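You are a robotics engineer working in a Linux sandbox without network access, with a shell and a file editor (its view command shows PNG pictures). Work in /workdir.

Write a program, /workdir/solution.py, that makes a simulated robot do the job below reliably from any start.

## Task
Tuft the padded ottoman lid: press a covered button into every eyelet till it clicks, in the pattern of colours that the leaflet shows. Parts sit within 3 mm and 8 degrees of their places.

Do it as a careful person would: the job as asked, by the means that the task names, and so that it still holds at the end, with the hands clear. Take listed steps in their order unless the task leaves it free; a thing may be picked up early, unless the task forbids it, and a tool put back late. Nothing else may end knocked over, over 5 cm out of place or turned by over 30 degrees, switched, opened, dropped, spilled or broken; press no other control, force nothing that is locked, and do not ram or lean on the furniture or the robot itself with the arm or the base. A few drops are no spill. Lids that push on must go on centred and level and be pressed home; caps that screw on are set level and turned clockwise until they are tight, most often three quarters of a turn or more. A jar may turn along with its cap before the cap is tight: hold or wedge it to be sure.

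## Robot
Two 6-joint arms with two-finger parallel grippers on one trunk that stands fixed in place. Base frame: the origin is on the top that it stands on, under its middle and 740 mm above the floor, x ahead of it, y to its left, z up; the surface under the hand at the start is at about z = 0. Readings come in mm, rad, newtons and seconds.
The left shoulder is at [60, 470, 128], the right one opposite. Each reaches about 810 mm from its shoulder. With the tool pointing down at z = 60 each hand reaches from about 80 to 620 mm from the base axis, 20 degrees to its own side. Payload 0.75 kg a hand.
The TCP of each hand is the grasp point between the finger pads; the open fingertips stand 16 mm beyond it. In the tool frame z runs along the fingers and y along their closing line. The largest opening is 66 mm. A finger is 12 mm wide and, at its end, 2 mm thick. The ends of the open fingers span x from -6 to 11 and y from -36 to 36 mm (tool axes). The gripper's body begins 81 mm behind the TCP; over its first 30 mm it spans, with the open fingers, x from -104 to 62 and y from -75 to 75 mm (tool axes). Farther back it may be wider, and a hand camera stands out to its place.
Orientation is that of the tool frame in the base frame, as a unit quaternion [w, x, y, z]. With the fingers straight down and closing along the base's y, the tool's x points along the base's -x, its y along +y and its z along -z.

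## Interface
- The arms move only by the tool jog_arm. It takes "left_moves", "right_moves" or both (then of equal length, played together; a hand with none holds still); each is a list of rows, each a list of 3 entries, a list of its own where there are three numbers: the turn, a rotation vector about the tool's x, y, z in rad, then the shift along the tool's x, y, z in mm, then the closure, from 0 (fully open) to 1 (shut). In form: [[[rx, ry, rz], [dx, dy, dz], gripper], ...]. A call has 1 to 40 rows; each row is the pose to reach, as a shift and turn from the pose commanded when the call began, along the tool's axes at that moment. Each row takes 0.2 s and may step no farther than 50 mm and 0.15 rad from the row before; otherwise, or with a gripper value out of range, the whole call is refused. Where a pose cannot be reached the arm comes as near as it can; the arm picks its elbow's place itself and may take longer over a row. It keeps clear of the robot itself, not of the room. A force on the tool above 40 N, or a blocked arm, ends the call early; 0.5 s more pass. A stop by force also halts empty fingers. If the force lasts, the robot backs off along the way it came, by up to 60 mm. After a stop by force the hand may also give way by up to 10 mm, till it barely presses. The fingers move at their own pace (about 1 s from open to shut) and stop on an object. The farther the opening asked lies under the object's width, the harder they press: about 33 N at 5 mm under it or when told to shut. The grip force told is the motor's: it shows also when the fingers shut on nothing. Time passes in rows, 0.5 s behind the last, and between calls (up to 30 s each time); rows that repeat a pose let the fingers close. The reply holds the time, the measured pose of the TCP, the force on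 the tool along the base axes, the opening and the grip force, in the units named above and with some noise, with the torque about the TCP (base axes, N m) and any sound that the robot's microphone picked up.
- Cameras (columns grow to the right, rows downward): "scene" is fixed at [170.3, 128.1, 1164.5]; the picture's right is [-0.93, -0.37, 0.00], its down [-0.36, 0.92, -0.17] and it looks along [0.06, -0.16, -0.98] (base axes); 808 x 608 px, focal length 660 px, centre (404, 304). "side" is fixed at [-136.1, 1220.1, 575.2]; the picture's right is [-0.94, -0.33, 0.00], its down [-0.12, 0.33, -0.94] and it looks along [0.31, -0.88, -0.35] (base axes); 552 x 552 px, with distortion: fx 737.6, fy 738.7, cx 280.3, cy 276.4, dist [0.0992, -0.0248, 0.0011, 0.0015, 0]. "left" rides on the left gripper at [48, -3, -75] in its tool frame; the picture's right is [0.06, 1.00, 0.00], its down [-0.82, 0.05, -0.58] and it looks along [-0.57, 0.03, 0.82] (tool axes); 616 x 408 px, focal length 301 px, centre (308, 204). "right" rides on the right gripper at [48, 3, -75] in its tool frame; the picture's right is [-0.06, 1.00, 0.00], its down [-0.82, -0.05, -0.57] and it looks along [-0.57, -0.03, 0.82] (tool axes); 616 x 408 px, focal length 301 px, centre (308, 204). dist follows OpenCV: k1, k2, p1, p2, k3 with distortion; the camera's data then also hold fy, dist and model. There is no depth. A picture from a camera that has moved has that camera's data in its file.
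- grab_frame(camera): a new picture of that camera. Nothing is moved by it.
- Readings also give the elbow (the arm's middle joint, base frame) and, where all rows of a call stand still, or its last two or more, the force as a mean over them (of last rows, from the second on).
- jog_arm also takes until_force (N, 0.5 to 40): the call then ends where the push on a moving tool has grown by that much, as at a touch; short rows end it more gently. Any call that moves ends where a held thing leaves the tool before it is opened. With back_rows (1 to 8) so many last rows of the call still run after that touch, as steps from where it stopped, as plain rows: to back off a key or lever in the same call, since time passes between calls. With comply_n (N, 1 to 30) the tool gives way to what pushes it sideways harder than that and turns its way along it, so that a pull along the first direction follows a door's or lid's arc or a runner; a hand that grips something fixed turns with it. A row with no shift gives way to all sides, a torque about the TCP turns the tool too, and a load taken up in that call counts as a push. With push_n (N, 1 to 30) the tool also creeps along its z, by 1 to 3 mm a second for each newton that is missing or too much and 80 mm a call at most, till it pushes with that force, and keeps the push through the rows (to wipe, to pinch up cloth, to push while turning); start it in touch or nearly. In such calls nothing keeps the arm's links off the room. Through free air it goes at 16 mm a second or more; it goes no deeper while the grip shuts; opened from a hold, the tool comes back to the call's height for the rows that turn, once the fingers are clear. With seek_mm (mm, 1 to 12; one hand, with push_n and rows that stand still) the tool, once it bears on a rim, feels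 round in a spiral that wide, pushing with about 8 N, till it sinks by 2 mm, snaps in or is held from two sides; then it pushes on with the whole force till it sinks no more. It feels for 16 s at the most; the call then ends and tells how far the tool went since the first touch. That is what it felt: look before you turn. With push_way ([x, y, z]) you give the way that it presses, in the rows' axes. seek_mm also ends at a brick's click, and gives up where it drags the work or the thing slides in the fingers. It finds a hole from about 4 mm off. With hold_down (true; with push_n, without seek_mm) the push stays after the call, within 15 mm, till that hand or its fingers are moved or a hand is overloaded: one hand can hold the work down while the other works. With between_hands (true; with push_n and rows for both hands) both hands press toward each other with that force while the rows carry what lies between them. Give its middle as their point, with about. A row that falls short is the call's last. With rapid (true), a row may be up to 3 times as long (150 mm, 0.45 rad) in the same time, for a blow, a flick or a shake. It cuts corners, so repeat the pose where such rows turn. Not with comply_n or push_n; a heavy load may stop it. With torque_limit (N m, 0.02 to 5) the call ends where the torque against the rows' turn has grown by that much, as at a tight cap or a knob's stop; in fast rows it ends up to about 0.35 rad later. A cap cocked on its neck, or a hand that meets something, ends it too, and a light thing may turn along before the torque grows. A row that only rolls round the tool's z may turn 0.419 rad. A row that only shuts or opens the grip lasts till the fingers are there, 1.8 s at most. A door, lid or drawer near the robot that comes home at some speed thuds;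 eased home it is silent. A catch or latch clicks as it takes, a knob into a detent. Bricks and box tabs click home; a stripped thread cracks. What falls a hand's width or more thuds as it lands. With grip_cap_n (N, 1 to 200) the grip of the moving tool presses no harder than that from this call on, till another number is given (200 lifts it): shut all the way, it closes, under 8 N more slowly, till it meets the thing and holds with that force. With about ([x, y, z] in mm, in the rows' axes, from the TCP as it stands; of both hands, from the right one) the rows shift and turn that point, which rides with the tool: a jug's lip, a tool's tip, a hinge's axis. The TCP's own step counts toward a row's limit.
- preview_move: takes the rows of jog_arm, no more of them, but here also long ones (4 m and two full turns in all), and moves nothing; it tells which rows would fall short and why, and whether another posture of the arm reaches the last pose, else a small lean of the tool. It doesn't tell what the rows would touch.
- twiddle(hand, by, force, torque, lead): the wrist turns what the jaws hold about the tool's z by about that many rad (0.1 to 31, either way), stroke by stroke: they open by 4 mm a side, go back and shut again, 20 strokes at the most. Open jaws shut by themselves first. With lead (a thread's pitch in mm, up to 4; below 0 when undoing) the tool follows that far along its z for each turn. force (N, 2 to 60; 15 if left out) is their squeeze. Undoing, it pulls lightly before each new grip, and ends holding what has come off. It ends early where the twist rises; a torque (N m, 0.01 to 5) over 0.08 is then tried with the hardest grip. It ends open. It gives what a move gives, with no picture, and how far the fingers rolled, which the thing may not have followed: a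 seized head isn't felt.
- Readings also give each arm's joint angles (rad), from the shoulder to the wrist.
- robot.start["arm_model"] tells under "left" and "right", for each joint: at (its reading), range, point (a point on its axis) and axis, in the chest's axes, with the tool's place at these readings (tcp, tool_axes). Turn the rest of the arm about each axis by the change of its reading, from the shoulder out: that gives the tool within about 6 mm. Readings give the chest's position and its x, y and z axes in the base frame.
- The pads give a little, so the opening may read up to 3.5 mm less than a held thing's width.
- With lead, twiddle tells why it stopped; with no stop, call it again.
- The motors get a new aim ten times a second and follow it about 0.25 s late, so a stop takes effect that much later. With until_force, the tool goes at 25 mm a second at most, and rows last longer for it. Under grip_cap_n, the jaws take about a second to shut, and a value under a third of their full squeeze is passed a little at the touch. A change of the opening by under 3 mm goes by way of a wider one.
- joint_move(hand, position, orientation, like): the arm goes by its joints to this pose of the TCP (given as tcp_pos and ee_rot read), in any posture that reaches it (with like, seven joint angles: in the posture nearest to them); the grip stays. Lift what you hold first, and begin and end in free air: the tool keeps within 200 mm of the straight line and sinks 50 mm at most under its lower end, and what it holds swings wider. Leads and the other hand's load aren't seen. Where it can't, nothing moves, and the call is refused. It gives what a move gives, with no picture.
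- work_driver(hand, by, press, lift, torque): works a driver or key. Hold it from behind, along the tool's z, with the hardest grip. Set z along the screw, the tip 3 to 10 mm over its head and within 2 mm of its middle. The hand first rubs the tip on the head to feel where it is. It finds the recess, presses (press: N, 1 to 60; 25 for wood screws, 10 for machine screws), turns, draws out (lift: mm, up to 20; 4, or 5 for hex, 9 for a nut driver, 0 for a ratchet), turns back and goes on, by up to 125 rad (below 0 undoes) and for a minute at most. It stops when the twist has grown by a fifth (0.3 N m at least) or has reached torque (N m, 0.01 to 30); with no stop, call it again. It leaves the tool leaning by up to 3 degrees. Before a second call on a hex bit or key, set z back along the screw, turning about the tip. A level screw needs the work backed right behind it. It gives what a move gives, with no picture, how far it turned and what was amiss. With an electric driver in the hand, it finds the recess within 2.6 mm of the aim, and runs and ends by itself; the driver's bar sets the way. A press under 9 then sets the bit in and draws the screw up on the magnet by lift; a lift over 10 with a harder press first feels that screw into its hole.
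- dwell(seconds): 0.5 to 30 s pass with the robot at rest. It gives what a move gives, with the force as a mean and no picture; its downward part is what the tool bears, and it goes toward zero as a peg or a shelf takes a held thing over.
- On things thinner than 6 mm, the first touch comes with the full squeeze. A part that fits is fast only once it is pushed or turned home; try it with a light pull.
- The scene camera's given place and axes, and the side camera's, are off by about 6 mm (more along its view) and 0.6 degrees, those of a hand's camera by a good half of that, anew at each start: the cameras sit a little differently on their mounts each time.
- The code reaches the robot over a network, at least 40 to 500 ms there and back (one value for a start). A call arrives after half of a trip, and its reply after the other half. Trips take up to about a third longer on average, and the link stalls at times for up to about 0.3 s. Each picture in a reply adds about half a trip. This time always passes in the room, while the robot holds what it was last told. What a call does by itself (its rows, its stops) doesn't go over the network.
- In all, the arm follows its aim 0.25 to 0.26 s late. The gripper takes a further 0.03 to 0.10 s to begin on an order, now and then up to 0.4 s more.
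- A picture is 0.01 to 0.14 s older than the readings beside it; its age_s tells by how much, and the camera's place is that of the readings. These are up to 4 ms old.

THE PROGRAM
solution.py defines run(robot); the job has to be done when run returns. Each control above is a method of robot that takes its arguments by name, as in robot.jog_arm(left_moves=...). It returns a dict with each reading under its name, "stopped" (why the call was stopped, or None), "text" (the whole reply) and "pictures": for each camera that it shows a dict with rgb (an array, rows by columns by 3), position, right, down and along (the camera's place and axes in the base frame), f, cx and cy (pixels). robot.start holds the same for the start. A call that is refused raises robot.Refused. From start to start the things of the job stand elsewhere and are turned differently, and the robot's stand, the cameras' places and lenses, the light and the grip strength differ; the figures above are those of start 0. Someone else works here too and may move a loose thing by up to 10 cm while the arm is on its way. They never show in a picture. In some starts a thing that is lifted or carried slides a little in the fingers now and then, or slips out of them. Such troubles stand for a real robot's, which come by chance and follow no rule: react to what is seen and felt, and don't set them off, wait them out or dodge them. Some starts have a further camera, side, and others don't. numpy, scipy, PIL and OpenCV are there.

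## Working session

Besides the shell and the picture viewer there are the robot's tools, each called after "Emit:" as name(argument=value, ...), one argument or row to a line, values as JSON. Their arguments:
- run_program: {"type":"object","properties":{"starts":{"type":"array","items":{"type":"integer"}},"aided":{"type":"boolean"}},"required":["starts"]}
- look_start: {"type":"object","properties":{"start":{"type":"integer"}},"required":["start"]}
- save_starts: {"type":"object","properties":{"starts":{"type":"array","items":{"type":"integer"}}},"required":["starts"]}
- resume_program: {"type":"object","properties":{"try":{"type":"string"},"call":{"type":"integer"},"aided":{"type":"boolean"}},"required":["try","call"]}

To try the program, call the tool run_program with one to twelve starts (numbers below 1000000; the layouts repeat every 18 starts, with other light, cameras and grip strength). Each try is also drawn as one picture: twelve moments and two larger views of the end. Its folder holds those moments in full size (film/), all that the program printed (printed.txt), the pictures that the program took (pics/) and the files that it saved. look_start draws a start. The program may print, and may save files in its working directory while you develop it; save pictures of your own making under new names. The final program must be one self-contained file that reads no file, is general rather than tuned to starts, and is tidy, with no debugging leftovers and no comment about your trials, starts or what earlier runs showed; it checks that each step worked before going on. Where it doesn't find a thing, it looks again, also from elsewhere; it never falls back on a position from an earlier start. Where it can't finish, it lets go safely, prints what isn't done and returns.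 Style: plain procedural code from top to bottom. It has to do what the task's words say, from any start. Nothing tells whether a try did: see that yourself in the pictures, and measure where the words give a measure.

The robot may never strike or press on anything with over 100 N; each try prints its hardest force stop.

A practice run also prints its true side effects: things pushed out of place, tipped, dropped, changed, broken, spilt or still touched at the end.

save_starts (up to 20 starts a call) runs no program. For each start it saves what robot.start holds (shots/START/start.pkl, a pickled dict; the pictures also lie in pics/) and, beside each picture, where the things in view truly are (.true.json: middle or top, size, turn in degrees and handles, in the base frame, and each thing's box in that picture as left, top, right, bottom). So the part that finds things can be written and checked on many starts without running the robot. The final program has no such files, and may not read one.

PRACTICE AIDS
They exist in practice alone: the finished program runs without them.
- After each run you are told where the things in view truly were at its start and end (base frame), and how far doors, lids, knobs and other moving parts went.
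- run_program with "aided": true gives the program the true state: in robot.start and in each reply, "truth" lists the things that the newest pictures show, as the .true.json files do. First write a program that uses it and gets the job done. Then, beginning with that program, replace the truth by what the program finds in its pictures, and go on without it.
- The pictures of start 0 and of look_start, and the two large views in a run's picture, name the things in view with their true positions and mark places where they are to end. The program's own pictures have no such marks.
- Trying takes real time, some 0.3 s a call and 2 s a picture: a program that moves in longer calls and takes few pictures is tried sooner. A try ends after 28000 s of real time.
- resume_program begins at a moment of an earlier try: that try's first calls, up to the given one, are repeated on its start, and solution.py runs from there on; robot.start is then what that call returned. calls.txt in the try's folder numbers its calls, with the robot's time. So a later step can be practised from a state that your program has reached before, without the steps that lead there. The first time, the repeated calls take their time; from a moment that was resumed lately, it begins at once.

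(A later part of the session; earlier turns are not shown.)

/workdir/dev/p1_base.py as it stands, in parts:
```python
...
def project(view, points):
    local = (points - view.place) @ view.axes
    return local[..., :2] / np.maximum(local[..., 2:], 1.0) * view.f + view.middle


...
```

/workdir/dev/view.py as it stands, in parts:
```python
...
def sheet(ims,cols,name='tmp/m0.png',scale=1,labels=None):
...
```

Emit:
run_program(
  starts=[9,10,11,12,13,14,15,16,17],
  aided=true,
)

```text
start 9: the program ran to its end; ended at 12 s after 5 calls; force stops 0; side effects: none; picture: runs/008_start9/film.png
truly, at the start (base frame, mm): padded ottoman lid middle [278.0, -27.0, 25.0], turned 91.0 degrees; covered button middle [328.0, 222.0, 15.0], turned -112.0 degrees; covered button middle [96.0, -272.0, 15.0], turned 130.0 degrees; covered button middle [481.0, 392.0, 15.0], turned 37.0 degrees; covered button middle [495.0, 325.0, 15.0], turned -43.0 degrees; covered button middle [451.0, -52.0, 15.0], turned -114.0 degrees; covered button middle [187.0, 268.0, 15.0], turned 55.0 degrees; covered button middle [158.0, 377.0, 15.0], turned -24.0 degrees; covered button middle [243.0, -433.0, 15.0], turned -31.0 degrees; covered button middle [467.0, -171.0, 15.0], turned -38.0 degrees; covered button middle [443.0, 182.0, 15.0], turned -138.0 degrees; covered button middle [409.0, -390.0, 15.0], turned 100.0 degrees; covered button middle [317.0, -333.0, 21.0], turned -147.0 degrees; covered button middle [610.0, 164.0, 15.0], turned 117.0 degrees; button block middle [345.0, 305.0, 11.0], turned -90.0 degrees; button block middle [345.0, -305.0, 11.0], turned -90.0 degrees
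truly, at the end (base frame, mm): padded ottoman lid middle [278.0, -27.0, 25.0], turned 91.0 degrees; covered button middle [328.0, 222.0, 15.0], turned -112.0 degrees; covered button middle [96.0, -272.0, 15.0], turned 130.0 degrees; covered button middle [481.0, 392.0, 15.0], turned 37.0 degrees; covered button middle [495.0, 325.0, 15.0], turned -43.0 degrees; covered button middle [451.0, -52.0, 15.0], turned -114.0 degrees; covered button middle [187.0, 268.0, 15.0], turned 55.0 degrees; covered button middle [158.0, 377.0, 15.0], turned -24.0 degrees; covered button middle [243.0, -433.0, 15.0], turned -31.0 degrees; covered button middle [467.0, -171.0, 15.0], turned -38.0 degrees; covered button middle [443.0, 182.0, 15.0], turned -138.0 degrees; covered button middle [409.0, -390.0, 15.0], turned 100.0 degrees; covered button middle [317.0, -333.0, 21.0], turned -147.0 degrees; covered button middle [610.0, 164.0, 15.0], turned 117.0 degrees; painted drawer middle [290.0, 700.0, 85.0], turned -90.0 degrees; corner block middle [160.0, -700.0, 18.0], turned -180.0 degrees
park True 5.5
park True 11.6

start 10: the program ran to its end; ended at 11 s after 5 calls; force stops 0; side effects: none; picture: runs/008_start10/film.png
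truly, at the start (base frame, mm): padded ottoman lid middle [345.0, 0.0, 25.0], turned -90.0 degrees; covered button middle [176.0, 98.0, 15.0], turned 54.0 degrees; covered button middle [181.0, -52.0, 15.0], turned -52.0 degrees; covered button middle [567.0, 317.0, 15.0], turned 53.0 degrees; covered button middle [233.0, 322.0, 20.0], turned -176.0 degrees; covered button middle [458.0, -421.0, 15.0], turned -165.0 degrees; covered button middle [168.0, 188.0, 15.0], turned -132.0 degrees; covered button middle [409.0, 245.0, 10.0], turned -4.0 degrees; covered button middle [491.0, -136.0, 15.0], turned -168.0 degrees; covered button middle [104.0, -60.0, 15.0], turned -10.0 degrees; covered button middle [456.0, 391.0, 15.0], turned -42.0 degrees; covered button middle [390.0, -410.0, 15.0], turned -179.0 degrees; covered button middle [130.0, -335.0, 21.0], turned 30.0 degrees; covered button middle [361.0, 435.0, 10.0], turned -145.0 degrees; button block middle [345.0, 305.0, 11.0], turned -90.0 degrees; button block middle [252.0, -340.0, 11.0], turned -117.0 degrees
truly, at the end (base frame, mm): padded ottoman lid middle [345.0, 0.0, 25.0], turned -90.0 degrees; covered button middle [176.0, 98.0, 15.0], turned 54.0 degrees; covered button middle [181.0, -52.0, 15.0], turned -52.0 degrees; covered button middle [567.0, 317.0, 15.0], turned 53.0 degrees; covered button middle [233.0, 322.0, 20.0], turned -176.0 degrees; covered button middle [458.0, -421.0, 15.0], turned -165.0 degrees; covered button middle [168.0, 188.0, 15.0], turned -132.0 degrees; covered button middle [409.0, 245.0, 10.0], turned -4.0 degrees; covered button middle [491.0, -136.0, 15.0], turned -168.0 degrees; covered button middle [104.0, -60.0, 15.0], turned -10.0 degrees; covered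 button middle [456.0, 391.0, 15.0], turned -42.0 degrees; covered button middle [390.0, -410.0, 15.0], turned -179.0 degrees; covered button middle [130.0, -335.0, 21.0], turned 30.0 degrees; covered button middle [361.0, 435.0, 10.0], turned -145.0 degrees; painted drawer middle [290.0, 700.0, 85.0], turned -90.0 degrees; corner block middle [160.0, -700.0, 18.0], turned -180.0 degrees
park True 4.8
park True 10.4

start 11: the program ran to its end; ended at 11 s after 5 calls; force stops 0; side effects: none; picture: runs/008_start11/film.png
truly, at the start (base frame, mm): padded ottoman lid middle [343.0, -77.0, 25.0], turned -91.0 degrees; covered button middle [614.0, 163.0, 15.0], turned 94.0 degrees; covered button middle [495.0, -445.0, 15.0], turned 43.0 degrees; covered button middle [354.0, 329.0, 15.0], turned -5.0 degrees; covered button middle [118.0, -34.0, 15.0], turned -22.0 degrees; covered button middle [350.0, -501.0, 15.0], turned 68.0 degrees; covered button middle [502.0, 232.0, 15.0], turned 96.0 degrees; covered button middle [518.0, 143.0, 15.0], turned -27.0 degrees; covered button middle [84.0, -325.0, 15.0], turned -163.0 degrees; covered button middle [207.0, -331.0, 15.0], turned -91.0 degrees; covered button middle [108.0, 199.0, 15.0], turned -92.0 degrees; covered button middle [217.0, -514.0, 15.0], turned -59.0 degrees; covered button middle [282.0, -504.0, 15.0], turned -120.0 degrees; covered button middle [217.0, 309.0, 15.0], turned 141.0 degrees; button block middle [345.0, -405.0, 11.0], turned -90.0 degrees; button block middle [345.0, 205.0, 11.0], turned -90.0 degrees
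truly, at the end (base frame, mm): padded ottoman lid middle [343.0, -77.0, 25.0], turned -91.0 degrees; covered button middle [614.0, 163.0, 15.0], turned 94.0 degrees; covered button middle [495.0, -445.0, 15.0], turned 43.0 degrees; covered button middle [354.0, 329.0, 15.0], turned -5.0 degrees; covered button middle [118.0, -34.0, 15.0], turned -22.0 degrees; covered button middle [350.0, -501.0, 15.0], turned 68.0 degrees; covered button middle [502.0, 232.0, 15.0], turned 96.0 degrees; covered button middle [518.0, 143.0, 15.0], turned -27.0 degrees; covered button middle [84.0, -325.0, 15.0], turned -163.0 degrees; covered button middle [207.0, -331.0, 15.0], turned -91.0 degrees; covered button middle [108.0, 199.0, 15.0], turned -92.0 degrees; covered button middle [217.0, -514.0, 15.0], turned -59.0 degrees; covered button middle [282.0, -504.0, 15.0], turned -120.0 degrees; covered button middle [217.0, 309.0, 15.0], turned 141.0 degrees; painted drawer middle [297.0, 596.0, 85.0], turned -86.0 degrees; corner block middle [160.0, -800.0, 18.0], turned 180.0 degrees
park True 6.6
park True 10.3

start 12: the program ran to its end; ended at 11 s after 5 calls; force stops 0; side effects: none; picture: runs/008_start12/film.png
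truly, at the start (base frame, mm): padded ottoman lid middle [327.0, -4.0, 25.0], turned -91.0 degrees; covered button middle [414.0, 425.0, 15.0], turned 140.0 degrees; covered button middle [145.0, -265.0, 15.0], turned 46.0 degrees; covered button middle [614.0, 298.0, 15.0], turned 132.0 degrees; covered button middle [360.0, 225.0, 13.0], turned 13.0 degrees; covered button middle [116.0, -146.0, 15.0], turned 34.0 degrees; covered button middle [350.0, 401.0, 15.0], turned 35.0 degrees; covered button middle [170.0, 333.0, 15.0], turned 14.0 degrees; covered button middle [213.0, -344.0, 13.0], turned 89.0 degrees; covered button middle [450.0, -412.0, 15.0], turned 117.0 degrees; covered button middle [221.0, 433.0, 15.0], turned 12.0 degrees; covered button middle [438.0, -251.0, 21.0], turned -47.0 degrees; covered button middle [126.0, -89.0, 15.0], turned -139.0 degrees; covered button middle [516.0, 223.0, 15.0], turned 1.0 degrees; button block middle [350.0, 298.0, 11.0], turned -90.0 degrees; leaflet middle [600.0, -102.0, 133.0], turned -85.0 degrees
truly, at the end (base frame, mm): padded ottoman lid middle [327.0, -4.0, 25.0], turned -91.0 degrees; covered button middle [414.0, 425.0, 15.0], turned 140.0 degrees; covered button middle [145.0, -265.0, 15.0], turned 46.0 degrees; covered button middle [614.0, 298.0, 15.0], turned 132.0 degrees; covered button middle [360.0, 225.0, 13.0], turned 13.0 degrees; covered button middle [116.0, -146.0, 15.0], turned 34.0 degrees; covered button middle [350.0, 401.0, 15.0], turned 35.0 degrees; covered button middle [170.0, 333.0, 15.0], turned 14.0 degrees; covered button middle [213.0, -344.0, 13.0], turned 89.0 degrees; covered button middle [450.0, -412.0, 15.0], turned 117.0 degrees; covered button middle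 [221.0, 433.0, 15.0], turned 12.0 degrees; covered button middle [438.0, -251.0, 21.0], turned -47.0 degrees; covered button middle [126.0, -89.0, 15.0], turned -139.0 degrees; covered button middle [516.0, 223.0, 15.0], turned 1.0 degrees; painted drawer middle [290.0, 700.0, 85.0], turned -90.0 degrees; corner block middle [160.0, -700.0, 18.0], turned -180.0 degrees
park True 5.4
park True 11.1

start 13: the program ran to its end; ended at 11 s after 5 calls; force stops 0; side effects: none; picture: runs/008_start13/film.png
truly, at the start (base frame, mm): padded ottoman lid middle [338.0, 47.0, 25.0], turned -90.0 degrees; covered button middle [137.0, 140.0, 15.0], turned 108.0 degrees; covered button middle [135.0, -323.0, 15.0], turned -158.0 degrees; covered button middle [102.0, 212.0, 15.0], turned -35.0 degrees; covered button middle [196.0, 402.0, 15.0], turned 180.0 degrees; covered button middle [454.0, -232.0, 15.0], turned 72.0 degrees; covered button middle [556.0, 377.0, 15.0], turned 31.0 degrees; covered button middle [534.0, 395.0, 15.0], turned -82.0 degrees; covered button middle [491.0, -143.0, 15.0], turned 171.0 degrees; covered button middle [432.0, -417.0, 15.0], turned 119.0 degrees; covered button middle [402.0, 450.0, 15.0], turned 115.0 degrees; covered button middle [136.0, -13.0, 15.0], turned -104.0 degrees; covered button middle [517.0, -238.0, 15.0], turned -74.0 degrees; covered button middle [524.0, 316.0, 13.0], turned 130.0 degrees; button block middle [295.0, -244.0, 11.0], turned -94.0 degrees; button block middle [346.0, 329.0, 11.0], turned -87.0 degrees
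truly, at the end (base frame, mm): padded ottoman lid middle [338.0, 47.0, 25.0], turned -90.0 degrees; covered button middle [137.0, 140.0, 15.0], turned 108.0 degrees; covered button middle [135.0, -323.0, 15.0], turned -158.0 degrees; covered button middle [102.0, 212.0, 15.0], turned -35.0 degrees; covered button middle [196.0, 402.0, 15.0], turned 180.0 degrees; covered button middle [454.0, -232.0, 15.0], turned 72.0 degrees; covered button middle [556.0, 377.0, 15.0], turned 31.0 degrees; covered button middle [534.0, 395.0, 15.0], turned -82.0 degrees; covered button middle [491.0, -143.0, 15.0], turned 171.0 degrees; covered button middle [432.0, -417.0, 15.0], turned 119.0 degrees; covered button middle [402.0, 450.0, 15.0], turned 115.0 degrees; covered button middle [136.0, -13.0, 15.0], turned -104.0 degrees; covered button middle [517.0, -238.0, 15.0], turned -74.0 degrees; covered button middle [524.0, 316.0, 13.0], turned 130.0 degrees; painted drawer middle [290.0, 750.0, 85.0], turned -90.0 degrees; corner block middle [160.0, -735.0, 18.0], turned 0.0 degrees
park True 5.4
park True 10.7

start 14: the program ran to its end; ended at 8 s after 5 calls; force stops 0; side effects: none; picture: runs/008_start14/film.png
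truly, at the start (base frame, mm): padded ottoman lid middle [362.0, -63.0, 25.0], turned 88.0 degrees; covered button middle [143.0, 41.0, 15.0], turned -84.0 degrees; covered button middle [497.0, -387.0, 15.0], turned -13.0 degrees; covered button middle [417.0, 397.0, 15.0], turned -103.0 degrees; covered button middle [52.0, 108.0, 15.0], turned 3.0 degrees; covered button middle [187.0, -345.0, 15.0], turned 158.0 degrees; covered button middle [455.0, 333.0, 15.0], turned 117.0 degrees; covered button middle [114.0, 287.0, 15.0], turned -164.0 degrees; covered button middle [125.0, -316.0, 15.0], turned -124.0 degrees; covered button middle [148.0, -102.0, 15.0], turned -39.0 degrees; covered button middle [225.0, 355.0, 15.0], turned 99.0 degrees; covered button middle [170.0, -250.0, 15.0], turned -125.0 degrees; covered button middle [158.0, -47.0, 15.0], turned 32.0 degrees; covered button middle [176.0, 245.0, 15.0], turned 92.0 degrees; button block middle [345.0, 255.0, 11.0], turned -90.0 degrees; button block middle [345.0, -355.0, 11.0], turned -90.0 degrees
truly, at the end (base frame, mm): padded ottoman lid middle [362.0, -63.0, 25.0], turned 88.0 degrees; covered button middle [143.0, 41.0, 15.0], turned -84.0 degrees; covered button middle [497.0, -387.0, 15.0], turned -13.0 degrees; covered button middle [417.0, 397.0, 15.0], turned -103.0 degrees; covered button middle [52.0, 108.0, 15.0], turned 3.0 degrees; covered button middle [187.0, -345.0, 15.0], turned 158.0 degrees; covered button middle [455.0, 333.0, 15.0], turned 117.0 degrees; covered button middle [114.0, 287.0, 15.0], turned -164.0 degrees; covered button middle [125.0, -316.0, 15.0], turned -124.0 degrees; covered button middle [148.0, -102.0, 15.0], turned -39.0 degrees; covered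 button middle [225.0, 355.0, 15.0], turned 99.0 degrees; covered button middle [170.0, -250.0, 15.0], turned -125.0 degrees; covered button middle [158.0, -47.0, 15.0], turned 32.0 degrees; covered button middle [176.0, 245.0, 15.0], turned 92.0 degrees; painted drawer middle [296.0, 648.0, 85.0], turned -87.0 degrees; corner block middle [160.0, -750.0, 18.0], turned 180.0 degrees
park True 4.7
park True 8.1

start 15: the program ran to its end; ended at 11 s after 5 calls; force stops 0; side effects: none; picture: runs/008_start15/film.png
truly, at the start (base frame, mm): padded ottoman lid middle [353.0, -12.0, 25.0], turned -92.0 degrees; covered button middle [128.0, 189.0, 15.0], turned 153.0 degrees; covered button middle [302.0, -434.0, 15.0], turned 27.0 degrees; covered button middle [594.0, 287.0, 15.0], turned -73.0 degrees; covered button middle [490.0, 294.0, 15.0], turned -142.0 degrees; covered button middle [237.0, -358.0, 21.0], turned 50.0 degrees; covered button middle [497.0, 386.0, 15.0], turned -113.0 degrees; covered button middle [433.0, 408.0, 15.0], turned -106.0 degrees; covered button middle [112.0, -85.0, 15.0], turned -120.0 degrees; covered button middle [508.0, -322.0, 15.0], turned -134.0 degrees; covered button middle [117.0, 310.0, 15.0], turned 23.0 degrees; covered button middle [167.0, -264.0, 15.0], turned -136.0 degrees; covered button middle [405.0, -421.0, 15.0], turned 56.0 degrees; covered button middle [272.0, 393.0, 15.0], turned -150.0 degrees; button block middle [345.0, 305.0, 11.0], turned -90.0 degrees; button block middle [345.0, -305.0, 11.0], turned -90.0 degrees
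truly, at the end (base frame, mm): padded ottoman lid middle [353.0, -12.0, 25.0], turned -92.0 degrees; covered button middle [128.0, 189.0, 15.0], turned 153.0 degrees; covered button middle [302.0, -434.0, 15.0], turned 27.0 degrees; covered button middle [594.0, 287.0, 15.0], turned -73.0 degrees; covered button middle [490.0, 294.0, 15.0], turned -142.0 degrees; covered button middle [237.0, -358.0, 21.0], turned 50.0 degrees; covered button middle [497.0, 386.0, 15.0], turned -113.0 degrees; covered button middle [433.0, 408.0, 15.0], turned -106.0 degrees; covered button middle [112.0, -85.0, 15.0], turned -120.0 degrees; covered button middle [508.0, -322.0, 15.0], turned -134.0 degrees; covered button middle [117.0, 310.0, 15.0], turned 23.0 degrees; covered button middle [167.0, -264.0, 15.0], turned -136.0 degrees; covered button middle [405.0, -421.0, 15.0], turned 56.0 degrees; covered button middle [272.0, 393.0, 15.0], turned -150.0 degrees; painted drawer middle [290.0, 700.0, 85.0], turned -90.0 degrees; corner block middle [160.0, -700.0, 18.0], turned -180.0 degrees
park True 5.8
park True 10.9

start 16: the program ran to its end; ended at 11 s after 5 calls; force stops 0; side effects: none; picture: runs/008_start16/film.png
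truly, at the start (base frame, mm): padded ottoman lid middle [345.0, 0.0, 25.0], turned -90.0 degrees; covered button middle [532.0, 275.0, 15.0], turned 174.0 degrees; covered button middle [461.0, -389.0, 15.0], turned 175.0 degrees; covered button middle [543.0, 433.0, 15.0], turned -36.0 degrees; covered button middle [147.0, 322.0, 15.0], turned -74.0 degrees; covered button middle [130.0, -182.0, 15.0], turned 28.0 degrees; covered button middle [192.0, 249.0, 15.0], turned -138.0 degrees; covered button middle [395.0, 430.0, 13.0], turned -149.0 degrees; covered button middle [247.0, -396.0, 15.0], turned -10.0 degrees; covered button middle [542.0, -293.0, 15.0], turned 21.0 degrees; covered button middle [491.0, 348.0, 15.0], turned 72.0 degrees; covered button middle [80.0, -295.0, 15.0], turned 154.0 degrees; covered button middle [131.0, -121.0, 15.0], turned 24.0 degrees; covered button middle [306.0, 229.0, 13.0], turned 12.0 degrees; button block middle [345.0, 305.0, 11.0], turned -90.0 degrees; leaflet middle [589.0, -21.0, 133.0], turned -87.0 degrees
truly, at the end (base frame, mm): padded ottoman lid middle [345.0, 0.0, 25.0], turned -90.0 degrees; covered button middle [532.0, 275.0, 15.0], turned 174.0 degrees; covered button middle [461.0, -389.0, 15.0], turned 175.0 degrees; covered button middle [543.0, 433.0, 15.0], turned -36.0 degrees; covered button middle [147.0, 322.0, 15.0], turned -74.0 degrees; covered button middle [130.0, -182.0, 15.0], turned 28.0 degrees; covered button middle [192.0, 249.0, 15.0], turned -138.0 degrees; covered button middle [395.0, 430.0, 13.0], turned -149.0 degrees; covered button middle [247.0, -396.0, 15.0], turned -10.0 degrees; covered button middle [542.0, -293.0, 15.0], turned 21.0 degrees; covered button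 middle [491.0, 348.0, 15.0], turned 72.0 degrees; covered button middle [80.0, -295.0, 15.0], turned 154.0 degrees; covered button middle [131.0, -121.0, 15.0], turned 24.0 degrees; covered button middle [306.0, 229.0, 13.0], turned 12.0 degrees; painted drawer middle [290.0, 700.0, 85.0], turned -90.0 degrees; corner block middle [160.0, -700.0, 18.0], turned -180.0 degrees
park True 5.0
park True 10.8

start 17: the program ran to its end; ended at 11 s after 5 calls; force stops 0; side effects: none; picture: runs/008_start17/film.png
truly, at the start (base frame, mm): padded ottoman lid middle [371.0, 1.0, 25.0], turned -90.0 degrees; covered button middle [201.0, 330.0, 15.0], turned -144.0 degrees; covered button middle [161.0, -283.0, 15.0], turned 130.0 degrees; covered button middle [197.0, 417.0, 15.0], turned -154.0 degrees; covered button middle [314.0, 398.0, 15.0], turned -87.0 degrees; covered button middle [107.0, -166.0, 15.0], turned 163.0 degrees; covered button middle [559.0, 401.0, 15.0], turned -70.0 degrees; covered button middle [133.0, 170.0, 15.0], turned -81.0 degrees; covered button middle [532.0, -265.0, 10.0], turned -61.0 degrees; covered button middle [202.0, -117.0, 15.0], turned -129.0 degrees; covered button middle [484.0, 442.0, 15.0], turned 118.0 degrees; covered button middle [187.0, -330.0, 15.0], turned 178.0 degrees; covered button middle [587.0, -306.0, 15.0], turned 113.0 degrees; covered button middle [538.0, 283.0, 15.0], turned 162.0 degrees; leaflet middle [616.0, -20.0, 133.0], turned -89.0 degrees; button block middle [345.0, -305.0, 11.0], turned -90.0 degrees
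truly, at the end (base frame, mm): padded ottoman lid middle [371.0, 1.0, 25.0], turned -90.0 degrees; covered button middle [201.0, 330.0, 15.0], turned -144.0 degrees; covered button middle [161.0, -283.0, 15.0], turned 130.0 degrees; covered button middle [197.0, 417.0, 15.0], turned -154.0 degrees; covered button middle [314.0, 398.0, 15.0], turned -87.0 degrees; covered button middle [107.0, -166.0, 15.0], turned 163.0 degrees; covered button middle [559.0, 401.0, 15.0], turned -70.0 degrees; covered button middle [133.0, 170.0, 15.0], turned -81.0 degrees; covered button middle [532.0, -265.0, 10.0], turned -61.0 degrees; covered button middle [202.0, -117.0, 15.0], turned -129.0 degrees; covered button middle [484.0, 442.0, 15.0], turned 118.0 degrees; covered button middle [187.0, -330.0, 15.0], turned 178.0 degrees; covered button middle [587.0, -306.0, 15.0], turned 113.0 degrees; covered button middle [538.0, 283.0, 15.0], turned 162.0 degrees; painted drawer middle [290.0, 700.0, 85.0], turned -90.0 degrees; corner block middle [160.0, -700.0, 18.0], turned 180.0 degrees
park True 4.5
park True 10.3
```

```bash
cd /workdir; cat > dev/tools.py <<'E'
import pickle, glob, json, sys, time, cv2, numpy as np
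from types import SimpleNamespace
sys.path.insert(0, '/workdir/dev')
from view import sheet
np.set_printoptions(precision=2, suppress=True, linewidth=170)
def load(run):
    return pickle.load(open(glob.glob(f'/workdir/runs/{run}/log.pkl')[0], 'rb'))
def rgb_of(p): return cv2.imdecode(np.frombuffer(p['png'], np.uint8), 1)[..., ::-1].astype(np.float32)
def as_view(p):
    l, _, r = np.linalg.svd(np.array([p[k] for k in ("right", "down", "along")]).T)
    return SimpleNamespace(rgb=rgb_of(p) if 'png' in p else np.asarray(p['rgb'], np.float32), f=p['f'], middle=np.array([p['cx'], p['cy']]), place=np.array(p['position'], float), axes=l @ r)
def scenes(L): return [as_view(d['pictures']['scene']) for n, d in L if n == 'grab_frame' and 'scene' in d['pictures']]
def views(L):
    out = []
    for i, (n, d) in enumerate(L):
        if n == 'note' and d['tag'] == 'view':
            v = SimpleNamespace(**d); v.rgb = rgb_of(L[d['index']][1]['pictures'][d['arm']]); v.at = i; v.call = L[d['index']][1]['n']; out.append(v)
    return out
def truth0(k):
    T = {}
    for f in glob.glob(f'/workdir/shots/{k % 18}/pics/*.true.json'):
        for t in json.load(open(f))['things']: T[(t['name'], tuple(t['centre']))] = t
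    return list(T.values())
def u8(x): return np.clip(x, 0, 255).astype(np.uint8)
def src(*parts): return ''.join(open(f'/workdir/dev/{p}.py').read() for p in parts)
E
cat > tmp/t2.py <<'E'
import sys; sys.path.insert(0,'/workdir/dev')
from tools import *
exec(src('p1_base'))
ims=[]
for k in range(18):
    v=scenes(load(f'00[78]_start{k}'))[0]
    x,y=np.meshgrid(np.arange(860,-60,-2.),np.arange(700,-700,-2.),indexing='ij')
    px=project(v,np.stack([x,y,0*x+20],-1)).astype(np.float32)
    ims.append(u8(cv2.remap(v.rgb,px[...,0],px[...,1],cv2.INTER_CUBIC)))
sheet(ims[:9],3,'tmp/m0.png',labels=range(9)); sheet(ims[9:],3,'tmp/m1.png',labels=range(9,18))
E
python3 tmp/t2.py
```

```text
(no output)
```

View /workdir/tmp/m0.png

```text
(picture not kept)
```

View /workdir/tmp/m1.png

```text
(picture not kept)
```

```bash
cd /workdir; cat > tmp/t2.py <<'E'
import sys; sys.path.insert(0,'/workdir/dev')
from tools import *
exec(src('p1_base'))
ims=[]
for k in range(18):
    v=scenes(load(f'00[78]_start{k}'))[0]
    x,y=np.meshgrid(np.arange(760,-20,-3.),np.arange(700,-700,-3.),indexing='ij')
    px=project(v,np.stack([x,y,0*x+20],-1)).astype(np.float32)
    im=cv2.remap(cv2.GaussianBlur(v.rgb,(0,0),1),px[...,0],px[...,1],cv2.INTER_LINEAR)
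    lid=[t for t in truth0(k) if 'lid' in t['name']][0]['centre']
    m=(abs(x-lid[0])<80)&(abs(y-lid[1])<170)
    fab=np.median(im[m],0); n=np.log((im+4)/(fab+4))
    u=n[...,0]-n[...,1]; w=n[...,2]-n[...,1]
    tab=(x>80)&(x<180)&(abs(y)<300)
    blk=(abs(x-345)<40)&(abs(y-305)<20)
    print(k,fab,'table',np.median(u[tab]).round(2),np.median(w[tab]).round(2),np.median(n[tab][:,1]).round(2),'block',np.median(u[blk]).round(2),np.median(w[blk]).round(2),np.median(n[blk][:,1]).round(2))
    ims.append(u8(np.stack([128+u*600,128+n[...,1]*60,128+w*400],-1)))
sheet(ims,4,'tmp/m0.png',labels=range(18))
E
python3 tmp/t2.py
```

```text
0 [141.07 137.83 128.9 ] table 0.12 -0.02 -0.27 block 0.14 -0.2 0.22
1 [148.26 144.19 133.3 ] table 0.13 -0.04 -0.25 block 0.16 -0.16 -0.44
2 [148.19 139.77 127.49] table 0.14 -0.05 -0.2 block 0.12 -0.19 0.34
3 [123.42 121.8  118.27] table 0.14 -0.05 -0.07 block 0.13 -0.23 0.39
4 [192.26 188.99 175.01] table 0.11 -0.02 -0.21 block 0.06 -0.17 0.21
5 [96.86 89.08 81.63] table 0.1 -0.02 -0.17 block 0.12 -0.2 0.35
6 [132.93 130.76 121.79] table 0.12 -0.02 -0.22 block 0.15 -0.22 0.22
7 [169.35 161.6  149.04] table 0.13 -0.06 -0.16 block 0.04 -0.2 0.36
8 [125.83 125.76 118.58] table 0.13 -0.06 -0.05 block 0.14 -0.25 0.27
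9 [172.89 167.15 159.19] table 0.13 -0.06 -0.36 block 0.15 -0.26 0.09
10 [166.46 151.68 134.02] table 0.11 -0.0 -0.21 block 0.05 -0.17 0.34
11 [140.65 143.4  136.61] table 0.12 -0.02 -0.22 block 0.13 -0.02 -0.34
12 [149.95 139.57 120.54] table 0.14 -0.03 -0.26 block 0.14 -0.22 0.19
13 [108.82 115.62 107.91] table 0.11 -0.01 -0.21 block 0.14 -0.21 0.25
14 [135.76 124.56 108.3 ] table 0.12 -0.02 -0.17 block 0.14 -0.08 -0.35
15 [154.43 155.5  152.86] table 0.13 -0.05 -0.15 block 0.15 -0.23 0.17
16 [116.51 111.78 107.18] table 0.12 -0.03 -0.09 block 0.14 -0.22 0.31
17 [145.93 143.66 134.14] table 0.11 -0.03 -0.11 block 0.1 -0.19 0.4
```

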